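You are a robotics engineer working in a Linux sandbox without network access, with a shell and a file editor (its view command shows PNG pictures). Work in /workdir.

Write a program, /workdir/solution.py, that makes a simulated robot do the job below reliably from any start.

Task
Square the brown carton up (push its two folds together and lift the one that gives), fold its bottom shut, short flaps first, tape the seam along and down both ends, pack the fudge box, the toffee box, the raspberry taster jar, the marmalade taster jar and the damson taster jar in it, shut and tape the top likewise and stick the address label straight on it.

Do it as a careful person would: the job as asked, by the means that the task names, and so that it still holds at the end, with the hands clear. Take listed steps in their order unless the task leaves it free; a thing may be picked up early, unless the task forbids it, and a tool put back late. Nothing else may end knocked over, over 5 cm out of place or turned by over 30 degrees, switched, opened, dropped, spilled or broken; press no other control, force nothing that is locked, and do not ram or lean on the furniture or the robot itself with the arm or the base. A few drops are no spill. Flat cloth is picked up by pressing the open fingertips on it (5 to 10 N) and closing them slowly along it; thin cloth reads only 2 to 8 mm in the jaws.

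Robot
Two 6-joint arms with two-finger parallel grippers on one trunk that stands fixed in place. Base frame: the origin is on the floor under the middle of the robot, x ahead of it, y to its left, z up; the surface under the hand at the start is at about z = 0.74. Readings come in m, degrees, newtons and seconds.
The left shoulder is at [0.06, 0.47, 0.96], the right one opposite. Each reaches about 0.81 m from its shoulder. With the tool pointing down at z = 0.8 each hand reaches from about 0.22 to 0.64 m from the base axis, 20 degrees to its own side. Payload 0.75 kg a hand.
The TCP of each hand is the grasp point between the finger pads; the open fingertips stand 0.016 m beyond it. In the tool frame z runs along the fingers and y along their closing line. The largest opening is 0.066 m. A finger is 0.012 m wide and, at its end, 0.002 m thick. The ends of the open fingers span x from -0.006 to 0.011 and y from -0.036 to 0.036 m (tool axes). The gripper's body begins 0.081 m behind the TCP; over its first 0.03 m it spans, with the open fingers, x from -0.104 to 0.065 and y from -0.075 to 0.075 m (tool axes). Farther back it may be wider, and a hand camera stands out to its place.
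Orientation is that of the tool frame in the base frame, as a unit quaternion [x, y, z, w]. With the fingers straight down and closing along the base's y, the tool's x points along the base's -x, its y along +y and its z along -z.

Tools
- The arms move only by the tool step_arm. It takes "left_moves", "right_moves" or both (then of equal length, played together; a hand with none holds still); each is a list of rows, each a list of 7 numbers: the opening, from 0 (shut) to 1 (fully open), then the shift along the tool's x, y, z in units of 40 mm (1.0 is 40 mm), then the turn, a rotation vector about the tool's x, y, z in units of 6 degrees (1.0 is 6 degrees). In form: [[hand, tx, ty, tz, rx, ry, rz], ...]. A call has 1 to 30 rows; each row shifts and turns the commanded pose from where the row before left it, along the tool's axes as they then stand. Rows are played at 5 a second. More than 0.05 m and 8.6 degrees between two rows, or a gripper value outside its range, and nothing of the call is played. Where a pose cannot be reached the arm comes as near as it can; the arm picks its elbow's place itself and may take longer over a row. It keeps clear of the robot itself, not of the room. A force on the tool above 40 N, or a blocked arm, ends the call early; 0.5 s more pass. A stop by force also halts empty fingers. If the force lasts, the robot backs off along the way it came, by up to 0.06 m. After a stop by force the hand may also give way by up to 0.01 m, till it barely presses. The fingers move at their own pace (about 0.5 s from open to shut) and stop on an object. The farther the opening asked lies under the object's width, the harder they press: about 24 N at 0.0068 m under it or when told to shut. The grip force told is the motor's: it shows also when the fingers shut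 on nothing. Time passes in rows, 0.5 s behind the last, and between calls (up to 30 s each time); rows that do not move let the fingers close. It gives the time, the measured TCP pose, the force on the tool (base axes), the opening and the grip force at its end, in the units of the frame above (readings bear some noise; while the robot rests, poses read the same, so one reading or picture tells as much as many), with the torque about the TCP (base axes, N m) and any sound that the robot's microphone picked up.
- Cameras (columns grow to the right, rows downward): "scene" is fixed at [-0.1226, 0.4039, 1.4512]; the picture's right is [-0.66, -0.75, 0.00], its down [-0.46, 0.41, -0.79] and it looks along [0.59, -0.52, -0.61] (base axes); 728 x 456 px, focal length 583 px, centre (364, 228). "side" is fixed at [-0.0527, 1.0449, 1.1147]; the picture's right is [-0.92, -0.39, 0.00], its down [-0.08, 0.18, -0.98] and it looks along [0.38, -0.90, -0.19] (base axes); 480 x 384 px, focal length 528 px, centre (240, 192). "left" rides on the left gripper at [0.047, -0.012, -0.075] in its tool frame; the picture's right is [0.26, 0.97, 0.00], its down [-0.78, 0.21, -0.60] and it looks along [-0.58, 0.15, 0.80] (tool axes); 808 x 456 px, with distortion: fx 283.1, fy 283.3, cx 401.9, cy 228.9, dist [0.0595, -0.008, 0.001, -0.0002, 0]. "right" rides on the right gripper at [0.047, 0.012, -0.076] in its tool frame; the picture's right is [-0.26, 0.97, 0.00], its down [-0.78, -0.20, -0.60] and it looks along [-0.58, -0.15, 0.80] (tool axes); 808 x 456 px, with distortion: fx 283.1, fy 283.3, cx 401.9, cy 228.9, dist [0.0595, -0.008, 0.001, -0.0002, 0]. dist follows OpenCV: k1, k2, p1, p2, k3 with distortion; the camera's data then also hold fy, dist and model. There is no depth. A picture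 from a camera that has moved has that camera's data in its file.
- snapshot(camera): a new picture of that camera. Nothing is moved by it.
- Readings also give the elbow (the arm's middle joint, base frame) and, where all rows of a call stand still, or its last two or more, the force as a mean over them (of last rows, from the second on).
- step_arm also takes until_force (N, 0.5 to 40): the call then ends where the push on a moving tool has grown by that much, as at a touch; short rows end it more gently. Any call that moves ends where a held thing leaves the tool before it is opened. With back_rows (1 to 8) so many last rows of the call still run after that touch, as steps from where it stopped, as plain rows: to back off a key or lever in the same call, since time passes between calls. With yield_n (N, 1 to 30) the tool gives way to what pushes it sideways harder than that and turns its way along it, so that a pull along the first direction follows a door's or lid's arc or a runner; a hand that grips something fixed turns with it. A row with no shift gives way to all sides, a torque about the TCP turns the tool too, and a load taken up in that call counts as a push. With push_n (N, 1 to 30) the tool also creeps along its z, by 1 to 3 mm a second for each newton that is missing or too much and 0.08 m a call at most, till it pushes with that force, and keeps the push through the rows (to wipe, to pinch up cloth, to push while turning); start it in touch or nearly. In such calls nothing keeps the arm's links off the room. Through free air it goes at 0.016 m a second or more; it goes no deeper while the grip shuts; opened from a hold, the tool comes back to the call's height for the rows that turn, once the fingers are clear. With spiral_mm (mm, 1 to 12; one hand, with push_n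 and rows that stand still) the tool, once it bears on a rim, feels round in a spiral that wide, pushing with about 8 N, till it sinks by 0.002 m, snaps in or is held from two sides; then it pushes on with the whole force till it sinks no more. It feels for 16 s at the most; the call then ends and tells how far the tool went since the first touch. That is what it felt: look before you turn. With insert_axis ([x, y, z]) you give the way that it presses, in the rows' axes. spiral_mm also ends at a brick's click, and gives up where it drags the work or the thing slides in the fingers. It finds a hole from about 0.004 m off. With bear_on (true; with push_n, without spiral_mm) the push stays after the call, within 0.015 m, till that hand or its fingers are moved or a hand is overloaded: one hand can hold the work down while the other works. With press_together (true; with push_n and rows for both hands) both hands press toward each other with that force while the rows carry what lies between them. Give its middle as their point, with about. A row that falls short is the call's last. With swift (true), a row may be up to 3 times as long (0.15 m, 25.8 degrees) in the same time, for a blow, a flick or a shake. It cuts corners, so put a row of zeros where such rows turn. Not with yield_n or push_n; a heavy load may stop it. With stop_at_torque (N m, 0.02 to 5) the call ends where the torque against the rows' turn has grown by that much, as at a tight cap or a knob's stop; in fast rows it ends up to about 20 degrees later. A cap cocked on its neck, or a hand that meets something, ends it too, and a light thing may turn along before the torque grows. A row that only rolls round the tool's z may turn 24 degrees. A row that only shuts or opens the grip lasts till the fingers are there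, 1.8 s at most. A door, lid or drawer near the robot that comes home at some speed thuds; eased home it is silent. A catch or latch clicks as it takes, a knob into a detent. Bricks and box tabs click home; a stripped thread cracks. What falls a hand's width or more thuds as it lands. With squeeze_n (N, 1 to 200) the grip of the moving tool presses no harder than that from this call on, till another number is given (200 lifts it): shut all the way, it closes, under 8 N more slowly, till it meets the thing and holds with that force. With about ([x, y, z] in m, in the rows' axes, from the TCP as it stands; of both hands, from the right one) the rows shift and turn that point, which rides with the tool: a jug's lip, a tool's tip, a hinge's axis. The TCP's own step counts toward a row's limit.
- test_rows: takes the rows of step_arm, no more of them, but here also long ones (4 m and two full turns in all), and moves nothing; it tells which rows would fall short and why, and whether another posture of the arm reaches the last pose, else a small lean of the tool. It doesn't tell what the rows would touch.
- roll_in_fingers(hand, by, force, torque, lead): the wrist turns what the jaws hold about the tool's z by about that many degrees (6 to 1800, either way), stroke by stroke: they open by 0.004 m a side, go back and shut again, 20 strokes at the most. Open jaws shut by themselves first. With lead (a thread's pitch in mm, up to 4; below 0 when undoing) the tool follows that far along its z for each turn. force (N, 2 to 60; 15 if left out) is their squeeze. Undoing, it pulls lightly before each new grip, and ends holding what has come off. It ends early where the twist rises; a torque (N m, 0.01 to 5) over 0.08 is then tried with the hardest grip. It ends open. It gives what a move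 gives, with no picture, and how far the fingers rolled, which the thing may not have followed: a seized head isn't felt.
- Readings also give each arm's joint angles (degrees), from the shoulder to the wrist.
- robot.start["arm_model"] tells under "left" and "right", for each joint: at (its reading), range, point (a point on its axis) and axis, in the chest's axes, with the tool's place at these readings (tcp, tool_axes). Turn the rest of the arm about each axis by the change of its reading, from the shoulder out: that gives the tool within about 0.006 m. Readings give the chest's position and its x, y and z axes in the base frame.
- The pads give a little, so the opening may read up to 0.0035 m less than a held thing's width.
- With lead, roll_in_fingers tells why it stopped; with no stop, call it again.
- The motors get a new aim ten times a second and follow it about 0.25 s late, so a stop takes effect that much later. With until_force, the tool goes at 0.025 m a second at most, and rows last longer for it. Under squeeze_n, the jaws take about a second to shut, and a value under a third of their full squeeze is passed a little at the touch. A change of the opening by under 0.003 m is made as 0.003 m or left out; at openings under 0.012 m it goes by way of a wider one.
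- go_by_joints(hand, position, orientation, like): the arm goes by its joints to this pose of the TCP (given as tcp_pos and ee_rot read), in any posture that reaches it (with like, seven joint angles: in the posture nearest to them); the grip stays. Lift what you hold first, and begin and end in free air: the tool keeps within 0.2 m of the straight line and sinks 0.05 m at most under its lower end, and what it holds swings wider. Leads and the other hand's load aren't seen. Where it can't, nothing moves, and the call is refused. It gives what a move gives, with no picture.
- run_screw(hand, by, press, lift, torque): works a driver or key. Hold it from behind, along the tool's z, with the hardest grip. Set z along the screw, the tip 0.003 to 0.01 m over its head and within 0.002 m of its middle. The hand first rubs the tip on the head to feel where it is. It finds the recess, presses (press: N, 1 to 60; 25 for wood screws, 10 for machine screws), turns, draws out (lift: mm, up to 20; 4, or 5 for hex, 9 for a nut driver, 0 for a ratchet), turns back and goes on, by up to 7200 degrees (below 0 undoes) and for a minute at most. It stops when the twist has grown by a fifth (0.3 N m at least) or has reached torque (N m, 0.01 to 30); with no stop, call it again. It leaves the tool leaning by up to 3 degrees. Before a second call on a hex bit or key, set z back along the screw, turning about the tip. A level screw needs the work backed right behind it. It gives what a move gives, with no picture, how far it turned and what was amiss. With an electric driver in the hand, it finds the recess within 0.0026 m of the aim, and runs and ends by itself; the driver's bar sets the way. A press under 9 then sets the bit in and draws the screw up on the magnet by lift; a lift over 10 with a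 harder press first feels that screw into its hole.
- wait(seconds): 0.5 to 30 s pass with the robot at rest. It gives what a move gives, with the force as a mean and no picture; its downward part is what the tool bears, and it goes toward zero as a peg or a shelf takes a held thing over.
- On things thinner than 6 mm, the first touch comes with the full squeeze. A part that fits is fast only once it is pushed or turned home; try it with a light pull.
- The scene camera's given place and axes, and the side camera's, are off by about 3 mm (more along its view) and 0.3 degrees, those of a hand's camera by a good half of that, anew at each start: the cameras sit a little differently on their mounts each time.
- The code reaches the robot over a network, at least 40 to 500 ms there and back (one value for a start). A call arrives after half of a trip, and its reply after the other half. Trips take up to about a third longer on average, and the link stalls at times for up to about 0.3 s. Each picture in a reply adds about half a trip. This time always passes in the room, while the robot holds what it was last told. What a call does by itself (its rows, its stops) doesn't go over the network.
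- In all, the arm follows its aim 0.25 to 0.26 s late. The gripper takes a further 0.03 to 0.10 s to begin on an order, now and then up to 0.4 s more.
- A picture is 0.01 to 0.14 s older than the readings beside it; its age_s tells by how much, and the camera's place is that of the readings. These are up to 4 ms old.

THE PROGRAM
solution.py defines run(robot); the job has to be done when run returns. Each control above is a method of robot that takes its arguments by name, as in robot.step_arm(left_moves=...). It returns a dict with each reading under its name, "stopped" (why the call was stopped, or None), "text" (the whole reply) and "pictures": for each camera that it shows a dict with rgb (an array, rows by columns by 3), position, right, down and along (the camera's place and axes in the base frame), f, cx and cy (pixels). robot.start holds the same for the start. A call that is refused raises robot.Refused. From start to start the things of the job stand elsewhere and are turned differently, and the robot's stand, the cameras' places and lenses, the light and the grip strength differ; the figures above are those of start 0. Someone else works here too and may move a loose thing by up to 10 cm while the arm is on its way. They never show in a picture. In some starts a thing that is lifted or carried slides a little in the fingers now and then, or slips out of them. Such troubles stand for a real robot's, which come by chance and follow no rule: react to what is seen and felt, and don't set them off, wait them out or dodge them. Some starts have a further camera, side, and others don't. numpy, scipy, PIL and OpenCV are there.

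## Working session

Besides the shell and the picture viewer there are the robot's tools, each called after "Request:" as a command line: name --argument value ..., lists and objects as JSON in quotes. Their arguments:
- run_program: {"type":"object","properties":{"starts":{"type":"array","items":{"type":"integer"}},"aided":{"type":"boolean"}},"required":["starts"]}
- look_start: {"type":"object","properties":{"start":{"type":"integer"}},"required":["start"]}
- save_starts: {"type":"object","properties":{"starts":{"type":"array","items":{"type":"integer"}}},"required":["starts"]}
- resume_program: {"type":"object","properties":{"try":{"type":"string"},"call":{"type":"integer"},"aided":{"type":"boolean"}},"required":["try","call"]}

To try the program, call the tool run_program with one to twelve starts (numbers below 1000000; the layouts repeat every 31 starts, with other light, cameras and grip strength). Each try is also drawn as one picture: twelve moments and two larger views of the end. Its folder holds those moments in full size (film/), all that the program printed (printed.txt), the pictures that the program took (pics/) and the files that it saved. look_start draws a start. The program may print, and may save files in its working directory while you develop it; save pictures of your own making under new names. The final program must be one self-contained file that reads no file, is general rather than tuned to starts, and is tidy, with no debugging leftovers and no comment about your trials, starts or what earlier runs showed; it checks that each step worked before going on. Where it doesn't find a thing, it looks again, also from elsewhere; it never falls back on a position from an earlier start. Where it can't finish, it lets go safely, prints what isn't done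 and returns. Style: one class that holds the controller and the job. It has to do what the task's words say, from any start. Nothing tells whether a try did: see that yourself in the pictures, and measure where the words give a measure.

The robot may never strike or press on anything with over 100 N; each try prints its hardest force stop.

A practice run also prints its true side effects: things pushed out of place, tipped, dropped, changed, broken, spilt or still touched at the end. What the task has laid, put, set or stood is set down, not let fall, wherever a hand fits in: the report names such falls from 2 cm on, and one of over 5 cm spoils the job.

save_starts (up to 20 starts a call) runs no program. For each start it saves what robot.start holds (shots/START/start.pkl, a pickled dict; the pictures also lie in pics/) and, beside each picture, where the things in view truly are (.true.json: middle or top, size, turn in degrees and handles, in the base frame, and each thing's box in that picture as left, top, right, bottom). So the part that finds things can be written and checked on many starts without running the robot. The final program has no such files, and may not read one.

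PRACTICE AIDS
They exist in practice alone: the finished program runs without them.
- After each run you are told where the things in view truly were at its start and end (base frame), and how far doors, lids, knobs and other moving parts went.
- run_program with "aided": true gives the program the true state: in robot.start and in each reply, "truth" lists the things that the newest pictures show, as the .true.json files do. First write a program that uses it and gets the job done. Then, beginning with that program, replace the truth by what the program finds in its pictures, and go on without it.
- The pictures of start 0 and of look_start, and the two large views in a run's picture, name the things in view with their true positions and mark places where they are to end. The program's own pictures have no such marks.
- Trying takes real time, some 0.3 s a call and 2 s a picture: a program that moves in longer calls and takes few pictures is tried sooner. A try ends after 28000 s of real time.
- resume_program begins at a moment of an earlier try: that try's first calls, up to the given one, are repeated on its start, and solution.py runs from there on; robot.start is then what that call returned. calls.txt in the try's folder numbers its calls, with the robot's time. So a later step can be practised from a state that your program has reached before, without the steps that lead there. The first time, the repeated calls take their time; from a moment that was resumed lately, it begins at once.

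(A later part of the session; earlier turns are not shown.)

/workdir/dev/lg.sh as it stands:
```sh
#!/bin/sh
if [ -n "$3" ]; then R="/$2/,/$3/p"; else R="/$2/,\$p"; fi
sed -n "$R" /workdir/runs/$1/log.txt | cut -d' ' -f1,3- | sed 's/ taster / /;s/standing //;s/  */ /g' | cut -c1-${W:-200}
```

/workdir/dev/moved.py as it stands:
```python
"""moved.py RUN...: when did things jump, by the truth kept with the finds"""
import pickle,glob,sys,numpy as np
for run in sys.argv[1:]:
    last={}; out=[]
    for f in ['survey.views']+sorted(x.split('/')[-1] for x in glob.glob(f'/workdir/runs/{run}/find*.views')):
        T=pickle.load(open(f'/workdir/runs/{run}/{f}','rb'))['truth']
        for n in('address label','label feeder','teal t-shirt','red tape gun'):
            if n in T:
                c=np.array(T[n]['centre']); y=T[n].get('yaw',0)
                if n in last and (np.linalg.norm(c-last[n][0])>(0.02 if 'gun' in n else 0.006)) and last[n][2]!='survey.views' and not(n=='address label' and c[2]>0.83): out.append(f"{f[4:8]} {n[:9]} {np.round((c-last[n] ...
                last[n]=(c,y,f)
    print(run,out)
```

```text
truly, parts that move: brown carton back bottom flap turns from 90 (shut) to 0 (open) degrees: 0 at the start, -0.6 to 90.4 on the way, 90 at the end; brown carton back wall turns from 90 (shut) to 0 (open) degrees: 178 at the start, 45 to 178 on the way, 92.4 at the end; brown carton front bottom flap turns from 90 (shut) to 0 (open) degrees: 0 at the start, -1.3 to 90.3 on the way, 90 at the end; brown carton left bottom flap turns from 90 (shut) to 0 (open) degrees: 0 at the start, 0 to 138.6 on the way, 89.7 at the end; brown carton left wall turns from 90 (shut) to 0 (open) degrees: 2 at the start, 2 to 135 on the way, 87.6 at the end; brown carton right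 bottom flap turns from 90 (shut) to 0 (open) degrees: -0 at the start, -0 to 134.7 on the way, 89.7 at the end; brown carton right wall turns from 90 (shut) to 0 (open) degrees: 2 at the start, 2 to 135 on the way, 87.6 at the end; brown carton back top flap turns from 90 (shut) to 0 (open) degrees: 0 at the start, -93.5 to 90.3 on the way, 90.1 at the end
done 11

start 34: the program ran to its end; ended at 1395 s after 958 calls; force stops 0; side effects: none; picture: runs/076_start34/film.png
truly, at the start (base frame, m): brown carton middle [0.444, -0.082, 0.742], turned -86.0 degrees; fudge box middle [0.63, -0.085, 0.754], turned -74.0 degrees; brown carton inside top [0.4, -0.085, 0.818], turned -86.0 degrees; toffee box middle [0.635, -0.205, 0.757], turned -113.0 degrees; raspberry taster jar middle [0.511, 0.125, 0.761], turned 68.0 degrees; marmalade taster jar middle [0.377, 0.178, 0.761], turned -49.0 degrees; damson taster jar middle [0.341, 0.073, 0.761], turned -173.0 degrees; address label middle [0.633, 0.092, 0.815], turned -124.0 degrees; brown carton back bottom flap middle [0.367, -0.238, 0.751], turned to 0.0 degrees (shut 90.0, open 0.0); brown carton front bottom flap middle [0.356, -0.089, 0.742], turned to 0.0 degrees (shut 90.0, open 0.0); brown carton left bottom flap middle [0.358, -0.058, 0.748], turned to 0.0 degrees (shut 90.0, open 0.0); brown carton right bottom flap middle [0.373, -0.268, 0.744], turned to -0.0 degrees (shut 90.0, open 0.0); brown carton back wall middle [0.456, -0.231, 0.751], turned to 178.0 degrees (shut 90.0, open 0.0); brown carton left wall middle [0.442, -0.052, 0.748], turned to 2.0 degrees (shut 90.0, open 0.0); brown carton left top flap middle [0.527, -0.046, 0.748], turned to 0.0 degrees (shut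 90.0, open 0.0); brown carton back top flap middle [0.544, -0.225, 0.751], turned to 0.0 degrees (shut 90.0, open 0.0)
truly, at the end (base frame, m): brown carton middle [0.416, -0.038, 0.792], turned -41.0 degrees; fudge box middle [0.428, -0.133, 0.761], turned -132.0 degrees; brown carton inside top [0.365, -0.096, 0.748], turned -41.0 degrees; toffee box middle [0.325, -0.039, 0.764], turned -129.0 degrees; raspberry taster jar middle [0.409, -0.066, 0.766], turned 149.0 degrees; marmalade taster jar middle [0.347, -0.141, 0.766], turned 61.0 degrees; damson taster jar middle [0.359, -0.089, 0.766], turned -31.0 degrees; address label middle [0.39, -0.069, 0.845], turned -131.0 degrees; red tape gun middle [0.435, -0.404, 0.769], turned 16.0 degrees; brown carton right top flap middle [0.418, -0.144, 0.839], turned to 90.0 degrees (shut 90.0, open 0.0); brown carton back top flap middle [0.344, -0.129, 0.843], turned to 90.2 degrees (shut 90.0, open 0.0); brown carton right wall middle [0.447, -0.168, 0.792], turned to 87.6 degrees (shut 90.0, open 0.0); brown carton back wall middle [0.319, -0.157, 0.792], turned to 92.4 degrees (shut 90.0, open 0.0); teal t-shirt middle [0.609, 0.361, 0.775], its own corners (two of the hem, then the upper outer ends) [[0.634, 0.301, 0.741], [0.586, 0.351, 0.741], [0.62, 0.467, 0.741], [0.648, 0.385, 0.741]], the middle of its top edge [0.631, 0.377, 0.817], 17% lying open; brown carton front top flap middle [0.391, -0.067, 0.843], turned to 90.3 degrees (shut 90.0, open 0.0); brown carton left top flap middle [0.317, -0.051, 0.839], turned to 90.0 degrees (shut 90.0, open 0.0)
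truly, parts that move: brown carton back bottom flap turns from 90 (shut) to 0 (open) degrees: 0 at the start, -1.3 to 90.3 on the way, 90 at the end; brown carton front bottom flap turns from 90 (shut) to 0 (open) degrees: 0 at the start, -1.3 to 90.4 on the way, 90 at the end; brown carton left bottom flap turns from 90 (shut) to 0 (open) degrees: 0 at the start, 0 to 137.9 on the way, 89.7 at the end; brown carton right bottom flap turns from 90 (shut) to 0 (open) degrees: -0 at the start, -0 to 129.5 on the way, 89.7 at the end; brown carton back wall turns from 90 (shut) to 0 (open) degrees: 178 at the start, 45 to 178 on the way, 92.4 at the end; brown carton left wall turns from 90 (shut) to 0 (open) degrees: 2 at the start, 2 to 135 on the way, 87.6 at the end; brown carton left top flap turns from 90 (shut) to 0 (open) degrees: 0 at the start, 0 to 137 on the way, 90 at the end; brown carton back top flap turns from 90 (shut) to 0 (open) degrees: 0 at the start, -92.4 to 90.4 on the way, 90.2 at the end
done 11

start 68: the program ran to its end; ended at 1318 s after 925 calls; force stops 0; side effects: none; picture: runs/076_start68/film.png
truly, at the start (base frame, m): brown carton middle [0.37, -0.18, 0.742], turned -74.0 degrees; fudge box middle [0.633, -0.191, 0.754], turned -104.0 degrees; brown carton inside top [0.327, -0.193, 0.818], turned -74.0 degrees; toffee box middle [0.603, -0.333, 0.757], turned 76.0 degrees; raspberry taster jar middle [0.302, 0.016, 0.761], turned -47.0 degrees; marmalade taster jar middle [0.463, 0.094, 0.761], turned -13.0 degrees; damson taster jar middle [0.452, 0.02, 0.761], turned 124.0 degrees; address label middle [0.575, 0.012, 0.815], turned -122.0 degrees; brown carton back wall middle [0.412, -0.324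, 0.751], turned to 178.0 degrees (shut 90.0, open 0.0); brown carton back bottom flap middle [0.327, -0.349, 0.751], turned to 0.0 degrees (shut 90.0, open 0.0); brown carton back top flap middle [0.498, -0.299, 0.751], turned to 0.0 degrees (shut 90.0, open 0.0); red tape gun middle [0.437, -0.5, 0.769], turned 13.0 degrees; brown carton front bottom flap middle [0.285, -0.205, 0.742], turned to 0.0 degrees (shut 90.0, open 0.0); brown carton left wall middle [0.361, -0.151, 0.748], turned to 2.0 degrees (shut 90.0, open 0.0); brown carton front top flap middle [0.455, -0.155, 0.742], turned to 0.0 degrees (shut 90.0, open 0.0); brown carton left bottom flap middle [0.28, -0.175, 0.748], turned to 0.0 degrees (shut 90.0, open 0.0)
truly, at the end (base frame, m): brown carton middle [0.377, -0.063, 0.792], turned -35.0 degrees; fudge box middle [0.394, -0.155, 0.761], turned -126.0 degrees; brown carton inside top [0.333, -0.126, 0.748], turned -35.0 degrees; toffee box middle [0.283, -0.076, 0.764], turned 55.0 degrees; raspberry taster jar middle [0.376, -0.097, 0.767], turned 85.0 degrees; marmalade taster jar middle [0.323, -0.171, 0.766], turned 107.0 degrees; damson taster jar middle [0.331, -0.12, 0.764], turned 105.0 degrees; address label middle [0.355, -0.102, 0.845], turned -124.0 degrees; brown carton right top flap middle [0.391, -0.168, 0.839], turned to 90.0 degrees (shut 90.0, open 0.0); brown carton back top flap middle [0.316, -0.161, 0.843], turned to 90.2 degrees (shut 90.0, open 0.0); red tape gun middle [0.442, -0.502, 0.769], turned 14.0 degrees; brown carton back wall middle [0.294, -0.193, 0.792], turned to 92.4 degrees (shut 90.0, open 0.0); brown carton right wall middle [0.423, -0.189, 0.792], turned to 87.6 degrees (shut 90.0, open 0.0);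 brown carton front top flap middle [0.355, -0.094, 0.843], turned to 90.3 degrees (shut 90.0, open 0.0); brown carton left top flap middle [0.28, -0.087, 0.839], turned to 90.0 degrees (shut 90.0, open 0.0); brown carton back bottom flap middle [0.316, -0.161, 0.742], turned to 90.0 degrees (shut 90.0, open 0.0)
truly, parts that move: brown carton back wall turns from 90 (shut) to 0 (open) degrees: 178 at the start, 45 to 178 on the way, 92.4 at the end; brown carton back bottom flap turns from 90 (shut) to 0 (open) degrees: 0 at the start, -1.5 to 90.3 on the way, 90 at the end; brown carton back top flap turns from 90 (shut) to 0 (open) degrees: 0 at the start, -93.5 to 90.4 on the way, 90.2 at the end; brown carton front bottom flap turns from 90 (shut) to 0 (open) degrees: 0 at the start, -1.5 to 90.3 on the way, 90 at the end; brown carton left wall turns from 90 (shut) to 0 (open) degrees: 2 at the start, 2 to 135 on the way, 87.6 at the end; brown carton front top flap turns from 90 (shut) to 0 (open) degrees: 0 at the start, -93.5 to 90.3 on the way, 90.3 at the end; brown carton left bottom flap turns from 90 (shut) to 0 (open) degrees: 0 at the start, 0 to 136.4 on the way, 89.7 at the end; brown carton left top flap turns from 90 (shut) to 0 (open) degrees: 0 at the start, 0 to 137.9 on the way, 90 at the end
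done 11

start 42: the program ran to its end; ended at 97 s after 77 calls; force stops 0; side effects: damson taster jar was let fall 3 cm into its place; picture: runs/076_start42/film.png
truly, at the start (base frame, m): brown carton middle [0.408, -0.081, 0.742], turned -83.0 degrees; fudge box middle [0.592, -0.122, 0.754], turned 19.0 degrees; brown carton inside top [0.364, -0.087, 0.818], turned -83.0 degrees; toffee box middle [0.61, -0.241, 0.757], turned 61.0 degrees; raspberry taster jar middle [0.316, 0.165, 0.761], turned 157.0 degrees; marmalade taster jar middle [0.491, 0.119, 0.761], turned -101.0 degrees; damson taster jar middle [0.355, 0.084, 0.761], turned -60.0 degrees; address label middle [0.56, 0.002, 0.815], turned -79.0 degrees; brown carton left wall middle [0.405, -0.051, 0.748], turned to 2.0 degrees (shut 90.0, open 0.0); brown carton left top flap middle [0.489, -0.04, 0.748], turned to 0.0 degrees (shut 90.0, open 0.0); label feeder middle [0.586, 0.007, 0.777], turned -79.0 degrees; brown carton left bottom flap middle [0.32, -0.062, 0.748], turned to 0.0 degrees (shut 90.0, open 0.0); brown carton front top flap middle [0.497, -0.07, 0.742], turned to 0.0 degrees (shut 90.0, open 0.0); teal t-shirt middle [0.559, 0.311, 0.775], its own corners (two of the hem, then the upper outer ends) [[0.584, 0.251, 0.741], [0.536, 0.301, 0.741], [0.57, 0.417, 0.741], [0.598, 0.335, 0.741]], the middle of its top edge [0.581, 0.327, 0.817], 17% lying open; brown carton front bottom flap middle [0.32, -0.092, 0.742], turned to 0.0 degrees (shut 90.0, open 0.0); brown carton back bottom flap middle [0.34, -0.241, 0.751], turned to 0.0 degrees (shut 90.0, open 0.0)
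truly, at the end (base frame, m): brown carton middle [0.408, -0.081, 0.742], turned -83.0 degrees; fudge box middle [0.592, -0.122, 0.754], turned 19.0 degrees; brown carton inside top [0.364, -0.087, 0.818], turned -83.0 degrees; toffee box middle [0.61, -0.241, 0.757], turned 61.0 degrees; raspberry taster jar middle [0.325, 0.396, 0.761], turned 156.0 degrees; marmalade taster jar middle [0.491, 0.119, 0.761], turned -101.0 degrees; damson taster jar middle [0.367, 0.102, 0.761], turned -55.0 degrees; address label middle [0.56, 0.002, 0.815], turned -79.0 degrees; brown carton left wall middle [0.405, -0.051, 0.748], turned to 2.0 degrees (shut 90.0, open 0.0); brown carton left bottom flap middle [0.32, -0.062, 0.748], turned to 0.0 degrees (shut 90.0, open 0.0); brown carton left top flap middle [0.489, -0.04, 0.748], turned to 0.0 degrees (shut 90.0, open 0.0); brown carton front bottom flap middle [0.32, -0.092, 0.742], turned to 0.0 degrees (shut 90.0, open 0.0); brown carton front top flap middle [0.497, -0.07, 0.742], turned to 0.0 degrees (shut 90.0, open 0.0); label feeder middle [0.586, 0.007, 0.777], turned -79.0 degrees; teal t-shirt middle [0.559, 0.311, 0.775], its own corners (two of the hem, then the upper outer ends) [[0.584, 0.251, 0.741], [0.536, 0.301, 0.741], [0.57, 0.417, 0.741], [0.598, 0.335, 0.741]], the middle of its top edge [0.581, 0.327, 0.817], 17% lying open; red tape gun middle [0.438, -0.45, 0.769], turned 16.0 degrees
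truly, parts that move: brown carton left wall turns from 90 (shut) to 0 (open) degrees: 2 at the start, 2 to 2 on the way, 2 at the end; brown carton left top flap turns from 90 (shut) to 0 (open) degrees: 0 at the start, 0 to 0 on the way, 0 at the end; brown carton left bottom flap turns from 90 (shut) to 0 (open) degrees: 0 at the start, 0 to 0 on the way, 0 at the end; brown carton front top flap turns from 90 (shut) to 0 (open) degrees: 0 at the start, 0 to 0 on the way, 0 at the end; brown carton front bottom flap turns from 90 (shut) to 0 (open) degrees: 0 at the start, 0 to 0 on the way, 0 at the end; brown carton back bottom flap turns from 90 (shut) to 0 (open) degrees: 0 at the start, 0 to 0 on the way, 0 at the end; brown carton back wall turns from 90 (shut) to 0 (open) degrees: 178 at the start, 178 to 178 on the way, 178 at the end; brown carton right bottom flap turns from 90 (shut) to 0 (open) degrees: -0 at the start, -0 to -0 on the way, -0 at the end
Mishap: stopped in row 4 (left hand): the held thing left the tool; the commanded pose is now the measured one.
failed 1 set ValueError('operands could not be broadcast together with shapes (3,) (2,) ')

start 44: the program ran to its end; ended at 1457 s after 972 calls; force stops 0; side effects: none; picture: runs/076_start44/film.png
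truly, at the start (base frame, m): brown carton middle [0.383, 0.036, 0.742], turned -108.0 degrees; fudge box middle [0.608, 0.073, 0.754], turned -5.0 degrees; brown carton inside top [0.341, 0.05, 0.818], turned -108.0 degrees; toffee box middle [0.625, -0.169, 0.757], turned 48.0 degrees; raspberry taster jar middle [0.298, 0.221, 0.761], turned -60.0 degrees; marmalade taster jar middle [0.392, 0.224, 0.761], turned -59.0 degrees; damson taster jar middle [0.511, 0.226, 0.761], turned 71.0 degrees; address label middle [0.629, 0.182, 0.815], turned -93.0 degrees; brown carton back wall middle [0.336, -0.106, 0.751], turned to 178.0 degrees (shut 90.0, open 0.0); brown carton back bottom flap middle [0.252, -0.078, 0.751], turned to 0.0 degrees (shut 90.0, open 0.0); brown carton right wall middle [0.327, -0.135, 0.744], turned to 2.0 degrees (shut 90.0, open 0.0); brown carton back top flap middle [0.42, -0.134, 0.751], turned to 0.0 degrees (shut 90.0, open 0.0); brown carton left wall middle [0.392, 0.065, 0.748], turned to 2.0 degrees (shut 90.0, open 0.0); brown carton right bottom flap middle [0.246, -0.108, 0.744], turned to -0.0 degrees (shut 90.0, open 0.0); brown carton front bottom flap middle [0.299, 0.064, 0.742], turned to 0.0 degrees (shut 90.0, open 0.0); brown carton left bottom flap middle [0.312, 0.092, 0.748], turned to 0.0 degrees (shut 90.0, open 0.0)
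truly, at the end (base frame, m): brown carton middle [0.405, -0.038, 0.792], turned -42.0 degrees; fudge box middle [0.415, -0.127, 0.761], turned 47.0 degrees; brown carton inside top [0.354, -0.095, 0.748], turned -42.0 degrees; toffee box middle [0.316, -0.041, 0.764], turned 51.0 degrees; raspberry taster jar middle [0.352, -0.089, 0.764], turned -75.0 degrees; marmalade taster jar middle [0.341, -0.138, 0.766], turned 52.0 degrees; damson taster jar middle [0.399, -0.07, 0.766], turned 168.0 degrees; address label middle [0.386, -0.068, 0.845], turned -131.0 degrees; red tape gun middle [0.423, -0.34, 0.769], turned 8.0 degrees; brown carton right top flap middle [0.407, -0.144, 0.839], turned to 89.9 degrees (shut 90.0, open 0.0); brown carton back top flap middle [0.334, -0.129, 0.843], turned to 90.1 degrees (shut 90.0, open 0.0); brown carton back wall middle [0.308, -0.157, 0.792], turned to 92.6 degrees (shut 90.0, open 0.0); brown carton right wall middle [0.437, -0.168, 0.792], turned to 87.4 degrees (shut 90.0, open 0.0); brown carton front top flap middle [0.38, -0.066, 0.843], turned to 90.2 degrees (shut 90.0, open 0.0); teal t-shirt middle [0.609, 0.461, 0.775], its own corners (two of the hem, then the upper outer ends) [[0.633, 0.401, 0.741], [0.586, 0.452, 0.741], [0.62, 0.567, 0.741], [0.648, 0.486, 0.741]], the middle of its top edge [0.63, 0.477, 0.817], 17% lying open; brown carton left top flap middle [0.306, -0.051, 0.839], turned to 89.9 degrees (shut 90.0, open 0.0)
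truly, parts that move: brown carton back wall turns from 90 (shut) to 0 (open) degrees: 178 at the start, 45 to 178 on the way, 92.6 at the end; brown carton back bottom flap turns from 90 (shut) to 0 (open) degrees: 0 at the start, -0.3 to 90.3 on the way, 90 at the end; brown carton right wall turns from 90 (shut) to 0 (open) degrees: 2 at the start, 2 to 135 on the way, 87.4 at the end; brown carton back top flap turns from 90 (shut) to 0 (open) degrees: 0 at the start, -95.7 to 90.3 on the way, 90.1 at the end; brown carton left wall turns from 90 (shut) to 0 (open) degrees: 2 at the start, 2 to 135 on the way, 87.4 at the end; brown carton right bottom flap turns from 90 (shut) to 0 (open) degrees: -0 at the start, -0 to 136.1 on the way, 89.7 at the end; brown carton front bottom flap turns from 90 (shut) to 0 (open) degrees: 0 at the start, -0.1 to 90.4 on the way, 90 at the end; brown carton left bottom flap turns from 90 (shut) to 0 (open) degrees: 0 at the start, 0 to 130.3 on the way, 89.7 at the end
done 11

start 50: the program ran to its end; ended at 1633 s after 989 calls; force stops 0; side effects: none; picture: runs/076_start50/film.png
truly, at the start (base frame, m): brown carton middle [0.42, -0.065, 0.742], turned -90.0 degrees; fudge box middle [0.62, -0.063, 0.754], turned 171.0 degrees; brown carton inside top [0.375, -0.065, 0.818], turned -90.0 degrees; toffee box middle [0.596, -0.169, 0.757], turned -138.0 degrees; raspberry taster jar middle [0.36, 0.167, 0.761], turned 25.0 degrees; marmalade taster jar middle [0.46, 0.191, 0.761], turned -71.0 degrees; damson taster jar middle [0.551, 0.13, 0.761], turned 174.0 degrees; address label middle [0.63, 0.07, 0.815], turned -90.0 degrees; brown carton left wall middle [0.42, -0.035, 0.748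], turned to 2.0 degrees (shut 90.0, open 0.0); brown carton left bottom flap middle [0.335, -0.035, 0.748], turned to 0.0 degrees (shut 90.0, open 0.0); brown carton back bottom flap middle [0.331, -0.215, 0.751], turned to 0.0 degrees (shut 90.0, open 0.0); brown carton right bottom flap middle [0.335, -0.245, 0.744], turned to -0.0 degrees (shut 90.0, open 0.0); brown carton back wall middle [0.42, -0.215, 0.751], turned to 178.0 degrees (shut 90.0, open 0.0); brown carton front bottom flap middle [0.331, -0.065, 0.742], turned to 0.0 degrees (shut 90.0, open 0.0); brown carton left top flap middle [0.505, -0.035, 0.748], turned to 0.0 degrees (shut 90.0, open 0.0); brown carton right wall middle [0.42, -0.245, 0.744], turned to 2.0 degrees (shut 90.0, open 0.0)
truly, at the end (base frame, m): brown carton middle [0.417, -0.035, 0.792], turned -41.0 degrees; fudge box middle [0.425, -0.127, 0.761], turned -130.0 degrees; brown carton inside top [0.367, -0.093, 0.748], turned -41.0 degrees; toffee box middle [0.323, -0.038, 0.764], turned 53.0 degrees; raspberry taster jar middle [0.409, -0.065, 0.766], turned 151.0 degrees; marmalade taster jar middle [0.347, -0.137, 0.764], turned 40.0 degrees; damson taster jar middle [0.36, -0.085, 0.766], turned -49.0 degrees; address label middle [0.39, -0.065, 0.845], turned -130.0 degrees; red tape gun middle [0.43, -0.452, 0.769], turned 11.0 degrees; brown carton right top flap middle [0.42, -0.141, 0.839], turned to 90.0 degrees (shut 90.0, open 0.0); brown carton back top flap middle [0.346, -0.126, 0.843], turned to 90.1 degrees (shut 90.0, open 0.0); brown carton back wall middle [0.321, -0.155, 0.792], turned to 92.6 degrees (shut 90.0, open 0.0); brown carton right wall middle [0.45, -0.165, 0.792], turned to 87.4 degrees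 (shut 90.0, open 0.0); teal t-shirt middle [0.609, 0.361, 0.775], its own corners (two of the hem, then the upper outer ends) [[0.634, 0.301, 0.741], [0.586, 0.351, 0.741], [0.62, 0.467, 0.741], [0.648, 0.385, 0.741]], the middle of its top edge [0.631, 0.377, 0.817], 17% lying open; brown carton front top flap middle [0.392, -0.064, 0.843], turned to 90.3 degrees (shut 90.0, open 0.0); brown carton left top flap middle [0.318, -0.049, 0.839], turned to 90.0 degrees (shut 90.0, open 0.0)
truly, parts that move: brown carton left wall turns from 90 (shut) to 0 (open) degrees: 2 at the start, 2 to 135 on the way, 87.4 at the end; brown carton left bottom flap turns from 90 (shut) to 0 (open) degrees: 0 at the start, 0 to 138.4 on the way, 89.7 at the end; brown carton back bottom flap turns from 90 (shut) to 0 (open) degrees: 0 at the start, -1.2 to 90.3 on the way, 90 at the end; brown carton right bottom flap turns from 90 (shut) to 0 (open) degrees: -0 at the start, -0.1 to 133.8 on the way, 89.7 at the end; brown carton back wall turns from 90 (shut) to 0 (open) degrees: 178 at the start, 45 to 178 on the way, 92.6 at the end; brown carton front bottom flap turns from 90 (shut) to 0 (open) degrees: 0 at the start, -1.5 to 90.4 on the way, 90 at the end; brown carton left top flap turns from 90 (shut) to 0 (open) degrees: 0 at the start, 0 to 137.5 on the way, 90 at the end; brown carton right wall turns from 90 (shut) to 0 (open) degrees: 2 at the start, 2 to 135 on the way, 87.4 at the end
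done 11

start 43: the program ran to its end; ended at 1555 s after 959 calls; force stops 0; side effects: none; picture: runs/076_start43/film.png
truly, at the start (base frame, m): brown carton middle [0.397, -0.005, 0.742], turned -110.0 degrees; fudge box middle [0.601, 0.08, 0.754], turned 148.0 degrees; brown carton inside top [0.355, 0.01, 0.818], turned -110.0 degrees; toffee box middle [0.627, -0.117, 0.757], turned -12.0 degrees; raspberry taster jar middle [0.353, 0.182, 0.761], turned -82.0 degrees; marmalade taster jar middle [0.439, 0.186, 0.761], turned -58.0 degrees; damson taster jar middle [0.461, 0.32, 0.761], turned -158.0 degrees; address label middle [0.614, 0.208, 0.815], turned -90.0 degrees; brown carton back wall middle [0.346, -0.146, 0.751], turned to 178.0 degrees (shut 90.0, open 0.0); brown carton back bottom flap middle [0.262, -0.116, 0.751], turned to 0.0 degrees (shut 90.0, open 0.0); brown carton right wall middle [0.336, -0.175, 0.744], turned to 2.0 degrees (shut 90.0, open 0.0); brown carton right bottom flap middle [0.256, -0.146, 0.744], turned to -0.0 degrees (shut 90.0, open 0.0); brown carton back top flap middle [0.429, -0.176, 0.751], turned to 0.0 degrees (shut 90.0, open 0.0); brown carton left wall middle [0.407, 0.023, 0.748], turned to 2.0 degrees (shut 90.0, open 0.0); brown carton front bottom flap middle [0.313, 0.025, 0.742], turned to 0.0 degrees (shut 90.0, open 0.0); brown carton right top flap middle [0.416, -0.203, 0.744], turned to -0.0 degrees (shut 90.0, open 0.0)
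truly, at the end (base frame, m): brown carton middle [0.416, -0.037, 0.792], turned -41.0 degrees; fudge box middle [0.428, -0.129, 0.761], turned -131.0 degrees; brown carton inside top [0.365, -0.094, 0.748], turned -41.0 degrees; toffee box middle [0.326, -0.038, 0.764], turned 51.0 degrees; raspberry taster jar middle [0.349, -0.138, 0.766], turned 29.0 degrees; marmalade taster jar middle [0.408, -0.069, 0.766], turned 20.0 degrees; damson taster jar middle [0.362, -0.088, 0.766], turned -79.0 degrees; address label middle [0.392, -0.07, 0.845], turned -131.0 degrees; red tape gun middle [0.451, -0.331, 0.769], turned 10.0 degrees; brown carton right top flap middle [0.418, -0.143, 0.839], turned to 90.0 degrees (shut 90.0, open 0.0); brown carton back top flap middle [0.345, -0.128, 0.843], turned to 90.2 degrees (shut 90.0, open 0.0); brown carton back wall middle [0.319, -0.156, 0.792], turned to 92.6 degrees (shut 90.0, open 0.0); brown carton right wall middle [0.448, -0.167, 0.792], turned to 87.4 degrees (shut 90.0, open 0.0); teal t-shirt middle [0.609, 0.461, 0.775], its own corners (two of the hem, then the upper outer ends) [[0.634, 0.401, 0.741], [0.586, 0.451, 0.741], [0.62, 0.567, 0.741], [0.648, 0.485, 0.741]], the middle of its top edge [0.631, 0.477, 0.817], 17% lying open; brown carton front top flap middle [0.391, -0.065, 0.843], turned to 90.3 degrees (shut 90.0, open 0.0); brown carton left top flap middle [0.317, -0.05, 0.839], turned to 90.0 degrees (shut 90.0, open 0.0)
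truly, parts that move: brown carton back wall turns from 90 (shut) to 0 (open) degrees: 178 at the start, 45 to 178 on the way, 92.6 at the end; brown carton back bottom flap turns from 90 (shut) to 0 (open) degrees: 0 at the start, 0 to 90.3 on the way, 90 at the end; brown carton right wall turns from 90 (shut) to 0 (open) degrees: 2 at the start, 2 to 93.7 on the way, 87.4 at the end; brown carton right bottom flap turns from 90 (shut) to 0 (open) degrees: -0 at the start, -0 to 132.4 on the way, 89.7 at the end; brown carton back top flap turns from 90 (shut) to 0 (open) degrees: 0 at the start, -93.8 to 90.4 on the way, 90.2 at the end; brown carton left wall turns from 90 (shut) to 0 (open) degrees: 2 at the start, 2 to 135 on the way, 87.4 at the end; brown carton front bottom flap turns from 90 (shut) to 0 (open) degrees: 0 at the start, -1.1 to 90.4 on the way, 90 at the end; brown carton right top flap turns from 90 (shut) to 0 (open) degrees: -0 at the start, -0 to 128.6 on the way, 90 at the end
done 11

start 86: the program ran to its end; ended at 307 s after 222 calls; force stops 0; side effects: none; picture: runs/076_start86/film.png
truly, at the start (base frame, m): brown carton middle [0.429, -0.097, 0.742], turned -80.0 degrees; fudge box middle [0.605, 0.041, 0.754], turned 86.0 degrees; brown carton inside top [0.385, -0.105, 0.818], turned -80.0 degrees; toffee box middle [0.625, -0.209, 0.757], turned -74.0 degrees; raspberry taster jar middle [0.295, 0.045, 0.761], turned 66.0 degrees; marmalade taster jar middle [0.401, 0.104, 0.761], turned -61.0 degrees; damson taster jar middle [0.416, 0.194, 0.761], turned -57.0 degrees; address label middle [0.596, 0.173, 0.815], turned -88.0 degrees; brown carton left bottom flap middle [0.34, -0.082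, 0.748], turned to 0.0 degrees (shut 90.0, open 0.0); brown carton front bottom flap middle [0.341, -0.112, 0.742], turned to 0.0 degrees (shut 90.0, open 0.0); brown carton back bottom flap middle [0.367, -0.26, 0.751], turned to 0.0 degrees (shut 90.0, open 0.0); brown carton left wall middle [0.424, -0.067, 0.748], turned to 2.0 degrees (shut 90.0, open 0.0); brown carton back wall middle [0.455, -0.244, 0.751], turned to 178.0 degrees (shut 90.0, open 0.0); brown carton left top flap middle [0.507, -0.053, 0.748], turned to 0.0 degrees (shut 90.0, open 0.0); brown carton front top flap middle [0.516, -0.081, 0.742], turned to 0.0 degrees (shut 90.0, open 0.0); brown carton back top flap middle [0.542, -0.229, 0.751], turned to 0.0 degrees (shut 90.0, open 0.0)
truly, at the end (base frame, m): brown carton middle [0.361, -0.012, 0.742], turned -89.0 degrees; fudge box middle [0.509, -0.011, 0.754], turned 91.0 degrees; brown carton inside top [0.317, -0.013, 0.818], turned -89.0 degrees; toffee box middle [0.495, 0.48, 0.757], turned -135.0 degrees; raspberry taster jar middle [0.293, 0.4, 0.761], turned 66.0 degrees; marmalade taster jar middle [0.355, 0.461, 0.761], turned -61.0 degrees; damson taster jar middle [0.418, 0.398, 0.761], turned -57.0 degrees; address label middle [0.596, 0.173, 0.815], turned -88.0 degrees; teal t-shirt middle [0.609, 0.361, 0.775], its own corners (two of the hem, then the upper outer ends) [[0.634, 0.301, 0.741], [0.586, 0.351, 0.741], [0.62, 0.467, 0.741], [0.648, 0.385, 0.741]], the middle of its top edge [0.631, 0.377, 0.817], 17% lying open; red tape gun middle [0.42, -0.451, 0.769], turned 8.0 degrees; label feeder middle [0.622, 0.174, 0.777], turned -88.0 degrees; brown carton right wall middle [0.363, -0.192, 0.744], turned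 to 2.0 degrees (shut 90.0, open 0.0); brown carton back wall middle [0.363, -0.162, 0.751], turned to 178.0 degrees (shut 90.0, open 0.0); brown carton right top flap middle [0.448, -0.191, 0.744], turned to -0.0 degrees (shut 90.0, open 0.0); brown carton back bottom flap middle [0.274, -0.163, 0.751], turned to 0.0 degrees (shut 90.0, open 0.0); brown carton back top flap middle [0.452, -0.161, 0.751], turned to 0.0 degrees (shut 90.0, open 0.0)
truly, parts that move: brown carton left bottom flap turns from 90 (shut) to 0 (open) degrees: 0 at the start, 0 to 0 on the way, 0 at the end; brown carton front bottom flap turns from 90 (shut) to 0 (open) degrees: 0 at the start, 0 to 0 on the way, 0 at the end; brown carton back bottom flap turns from 90 (shut) to 0 (open) degrees: 0 at the start, 0 to 0 on the way, 0 at the end; brown carton left wall turns from 90 (shut) to 0 (open) degrees: 2 at the start, 2 to 2 on the way, 2 at the end; brown carton back wall turns from 90 (shut) to 0 (open) degrees: 178 at the start, 178 to 178 on the way, 178 at the end; brown carton left top flap turns from 90 (shut) to 0 (open) degrees: 0 at the start, 0 to 0 on the way, 0 at the end; brown carton front top flap turns from 90 (shut) to 0 (open) degrees: 0 at the start, 0 to 0 on the way, 0 at the end; brown carton back top flap turns from 90 (shut) to 0 (open) degrees: 0 at the start, 0 to 0 on the way, 0 at the end
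Mishap: there is no room to work on the carton.
Mishap: there is no room to work on the carton.
failed 2 set Mishap('there is no room to work on the carton')
```

```bash
cd /workdir; grep -H -E "WARN|check:|  !" runs/076_*/log.txt | cut -c10-190; python3 dev/moved.py $(cd runs; ls -d 076_*); W=140 sh dev/lg.sh 076_start86 "stage 1" | grep -v -E "picked|set l|jar|ta moved" | head -40
```

```text
start33/log.txt:39 39s   check: the marmalade taster jar is nowhere to be seen [0,0,0]w66 [0,0,0]w66
start33/log.txt:39 39s WARN recover  the marmalade taster jar is nowhere to be seen
start33/log.txt:171 256s WARN find carton flat moved[20,0] q[0.19 0.99 0.76] err[22,0] 0.2
start33/log.txt:181 266s WARN find carton flat moved[20,2] q[0.19 0.99 0.75] err[21,0] 0.1
start33/log.txt:191 275s WARN find carton flat moved[20,2] q[0.18 0.99 0.74] err[21,0] 0.1
start33/log.txt:191 275s WARN recover set the flat carton does not come to its place
start33/log.txt:201 287s WARN find carton flat moved[2,0] q[0.18 0.99 0.73] err[22,0] 0.4
start33/log.txt:209 298s WARN find carton flat moved[12,-3] q[0.16 0.99 0.78] err[32,-1] 0.6
start42/log.txt:73 94s    ! stopped in row 4 (left hand): the held thing left the tool; the commanded pose is now the measured one
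start42/log.txt:73 97s WARN recover set stopped in row 4 (left hand): the held thing left the tool; the commanded pose is now the measured one
start42/log.txt:74 97s WARN failed 1 set Traceback (most recent call last):
start43/log.txt:201 278s WARN find carton flat moved[7,-1] q[0.19 0.99 0.84] err[8,-2] 0.6
start44/log.txt:195 259s WARN find carton flat moved[11,1] q[0.2  0.99 0.76] err[12,-1] -0.3
start44/log.txt:468 702s WARN find carton standing moved[-102,-2] q[0.18 0.   0.73] err[-54,-4] -0.0
start44/log.txt:471 715s    ! left hand out of reach, approached as far as the arm can: row 3 (row 3: the arm would meet the robot's body; short by 0.006 m and 0.0 degrees)
start44/log.txt:472 716s    ! left hand out of reach, approached as far as the arm can: row 1 (row 1: the arm would meet the robot's body; short by 0.005 m and 1.0 degrees)
start44/log.txt:473 717s    ! left hand out of reach, approached as far as the arm can: row 1 (row 1: the arm would meet the robot's body; short by 0.007 m and 1.0 degrees)
start58/log.txt:39 36s   check: the label is nowhere to be seen [0,0,0]w66 [0,0,0]w66
start58/log.txt:39 36s WARN recover  the label is nowhere to be seen
start58/log.txt:83 109s   check: the label is nowhere to be seen [0,0,0]w66 [0,0,0]w66
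start58/log.txt:83 109s WARN recover  the label is nowhere to be seen
start58/log.txt:127 183s   check: the label is nowhere to be seen [0,0,0]w66 [0,0,0]w66
start58/log.txt:127 183s WARN failed 0  the label is nowhere to be seen @ ['study', 'study', 'check', 'check']
start86/log.txt:209 293s   check: there is no room to work on the carton [1,-1,1]w56 [0,0,-4]w66
start86/log.txt:209 293s WARN recover set there is no room to work on the carton
start86/log.txt:214 300s   check: there is no room to work on the carton [1,0,-2]w66 [1,0,0]w66
start86/log.txt:214 300s WARN recover set there is no room to work on the carton
start86/log.txt:219 306s   check: there is no room to work on the carton [1,0,-3]w66 [1,0,-1]w66
start86/log.txt:219 306s WARN failed 2 set there is no room to work on the carton @ ['slide_flat', 'clear_workplace', 'check', 'check']
076_start33 []
076_start34 []
076_start42 []
076_start43 []
076_start44 []
076_start50 []
076_start58 []
076_start59 []
076_start68 []
076_start86 []
39 == stage 1 prepare
64 carried dam 4 [41,19] [41,40]
68 find raspberry moved[-1,-1] q[0.39 1. 2. ] err[0,-1] 0.0
74 find raspberry moved[0,0] q[0.44 0.99 1.6 ] err[0,-1] 0.0
89 carried ras 4 [29,4] [29,40]
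93 find marmalade moved[0,1] q[0.44 1. 2. ] err[0,1] 0.0
101 find marmalade moved[0,-1] q[0.44 0.99 1.53] err[1,0] 0.0
115 carried mar 4 [40,10] [35,46]
120 find carton flat moved[1,-1] q[0.3 0.95 0.87] err[1,0] 0.0
128 find carton flat moved[9,-6] q[0.24 0.99 1.07] err[2,1] -0.5
132 find toffee bo moved[2,0] q[0.44 0.96 1.1 ] err[0,0] 0.6
141 find toffee bo moved[-3,0] q[0.4 0.98 0.87] err[-1,1] -0.9
141 dragged tof 4 [62,-21] [57,-20]
145 find fudge box moved[2,0] q[0.26 0.97 0.94] err[0,-1] -0.4
155 find fudge box moved[-43,-10] q[0.36 0.98 1.25] err[0,1] -0.1
155 dragged fud 1 [60,4] [51,-1]
159 find toffee bo moved[0,0] q[0.45 0.5 0.54] err[-1,1] -0.3
167 find toffee bo moved[0,0] q[0.43 0.61 0.5 ] err[0,1] -0.3
181 carried tof 3 [57,-20] [35,-6]
185 find toffee bo moved[0,-4] q[0.46 0.95 1.1 ] err[0,-1] -0.3
191 find toffee bo moved[0,0] q[0.44 0.97 0.85] err[0,-1] -0.3
209 carried tof 4 [35,-6] [49,48]
209 CK 2
209 == stage 2 square_up
209 check: there is no room to work on the carton [1,-1,1]w56 [0,0,-4]w66
209 WARN recover set there is no room to work on the carton
214 check: there is no room to work on the carton [1,0,-2]w66 [1,0,0]w66
214 WARN recover set there is no room to work on the carton
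219 check: there is no room to work on the carton [1,0,-3]w66 [1,0,-1]w66
219 WARN failed 2 set there is no room to work on the carton @ ['slide_flat', 'clear_workplace', 'check', 'check']
```

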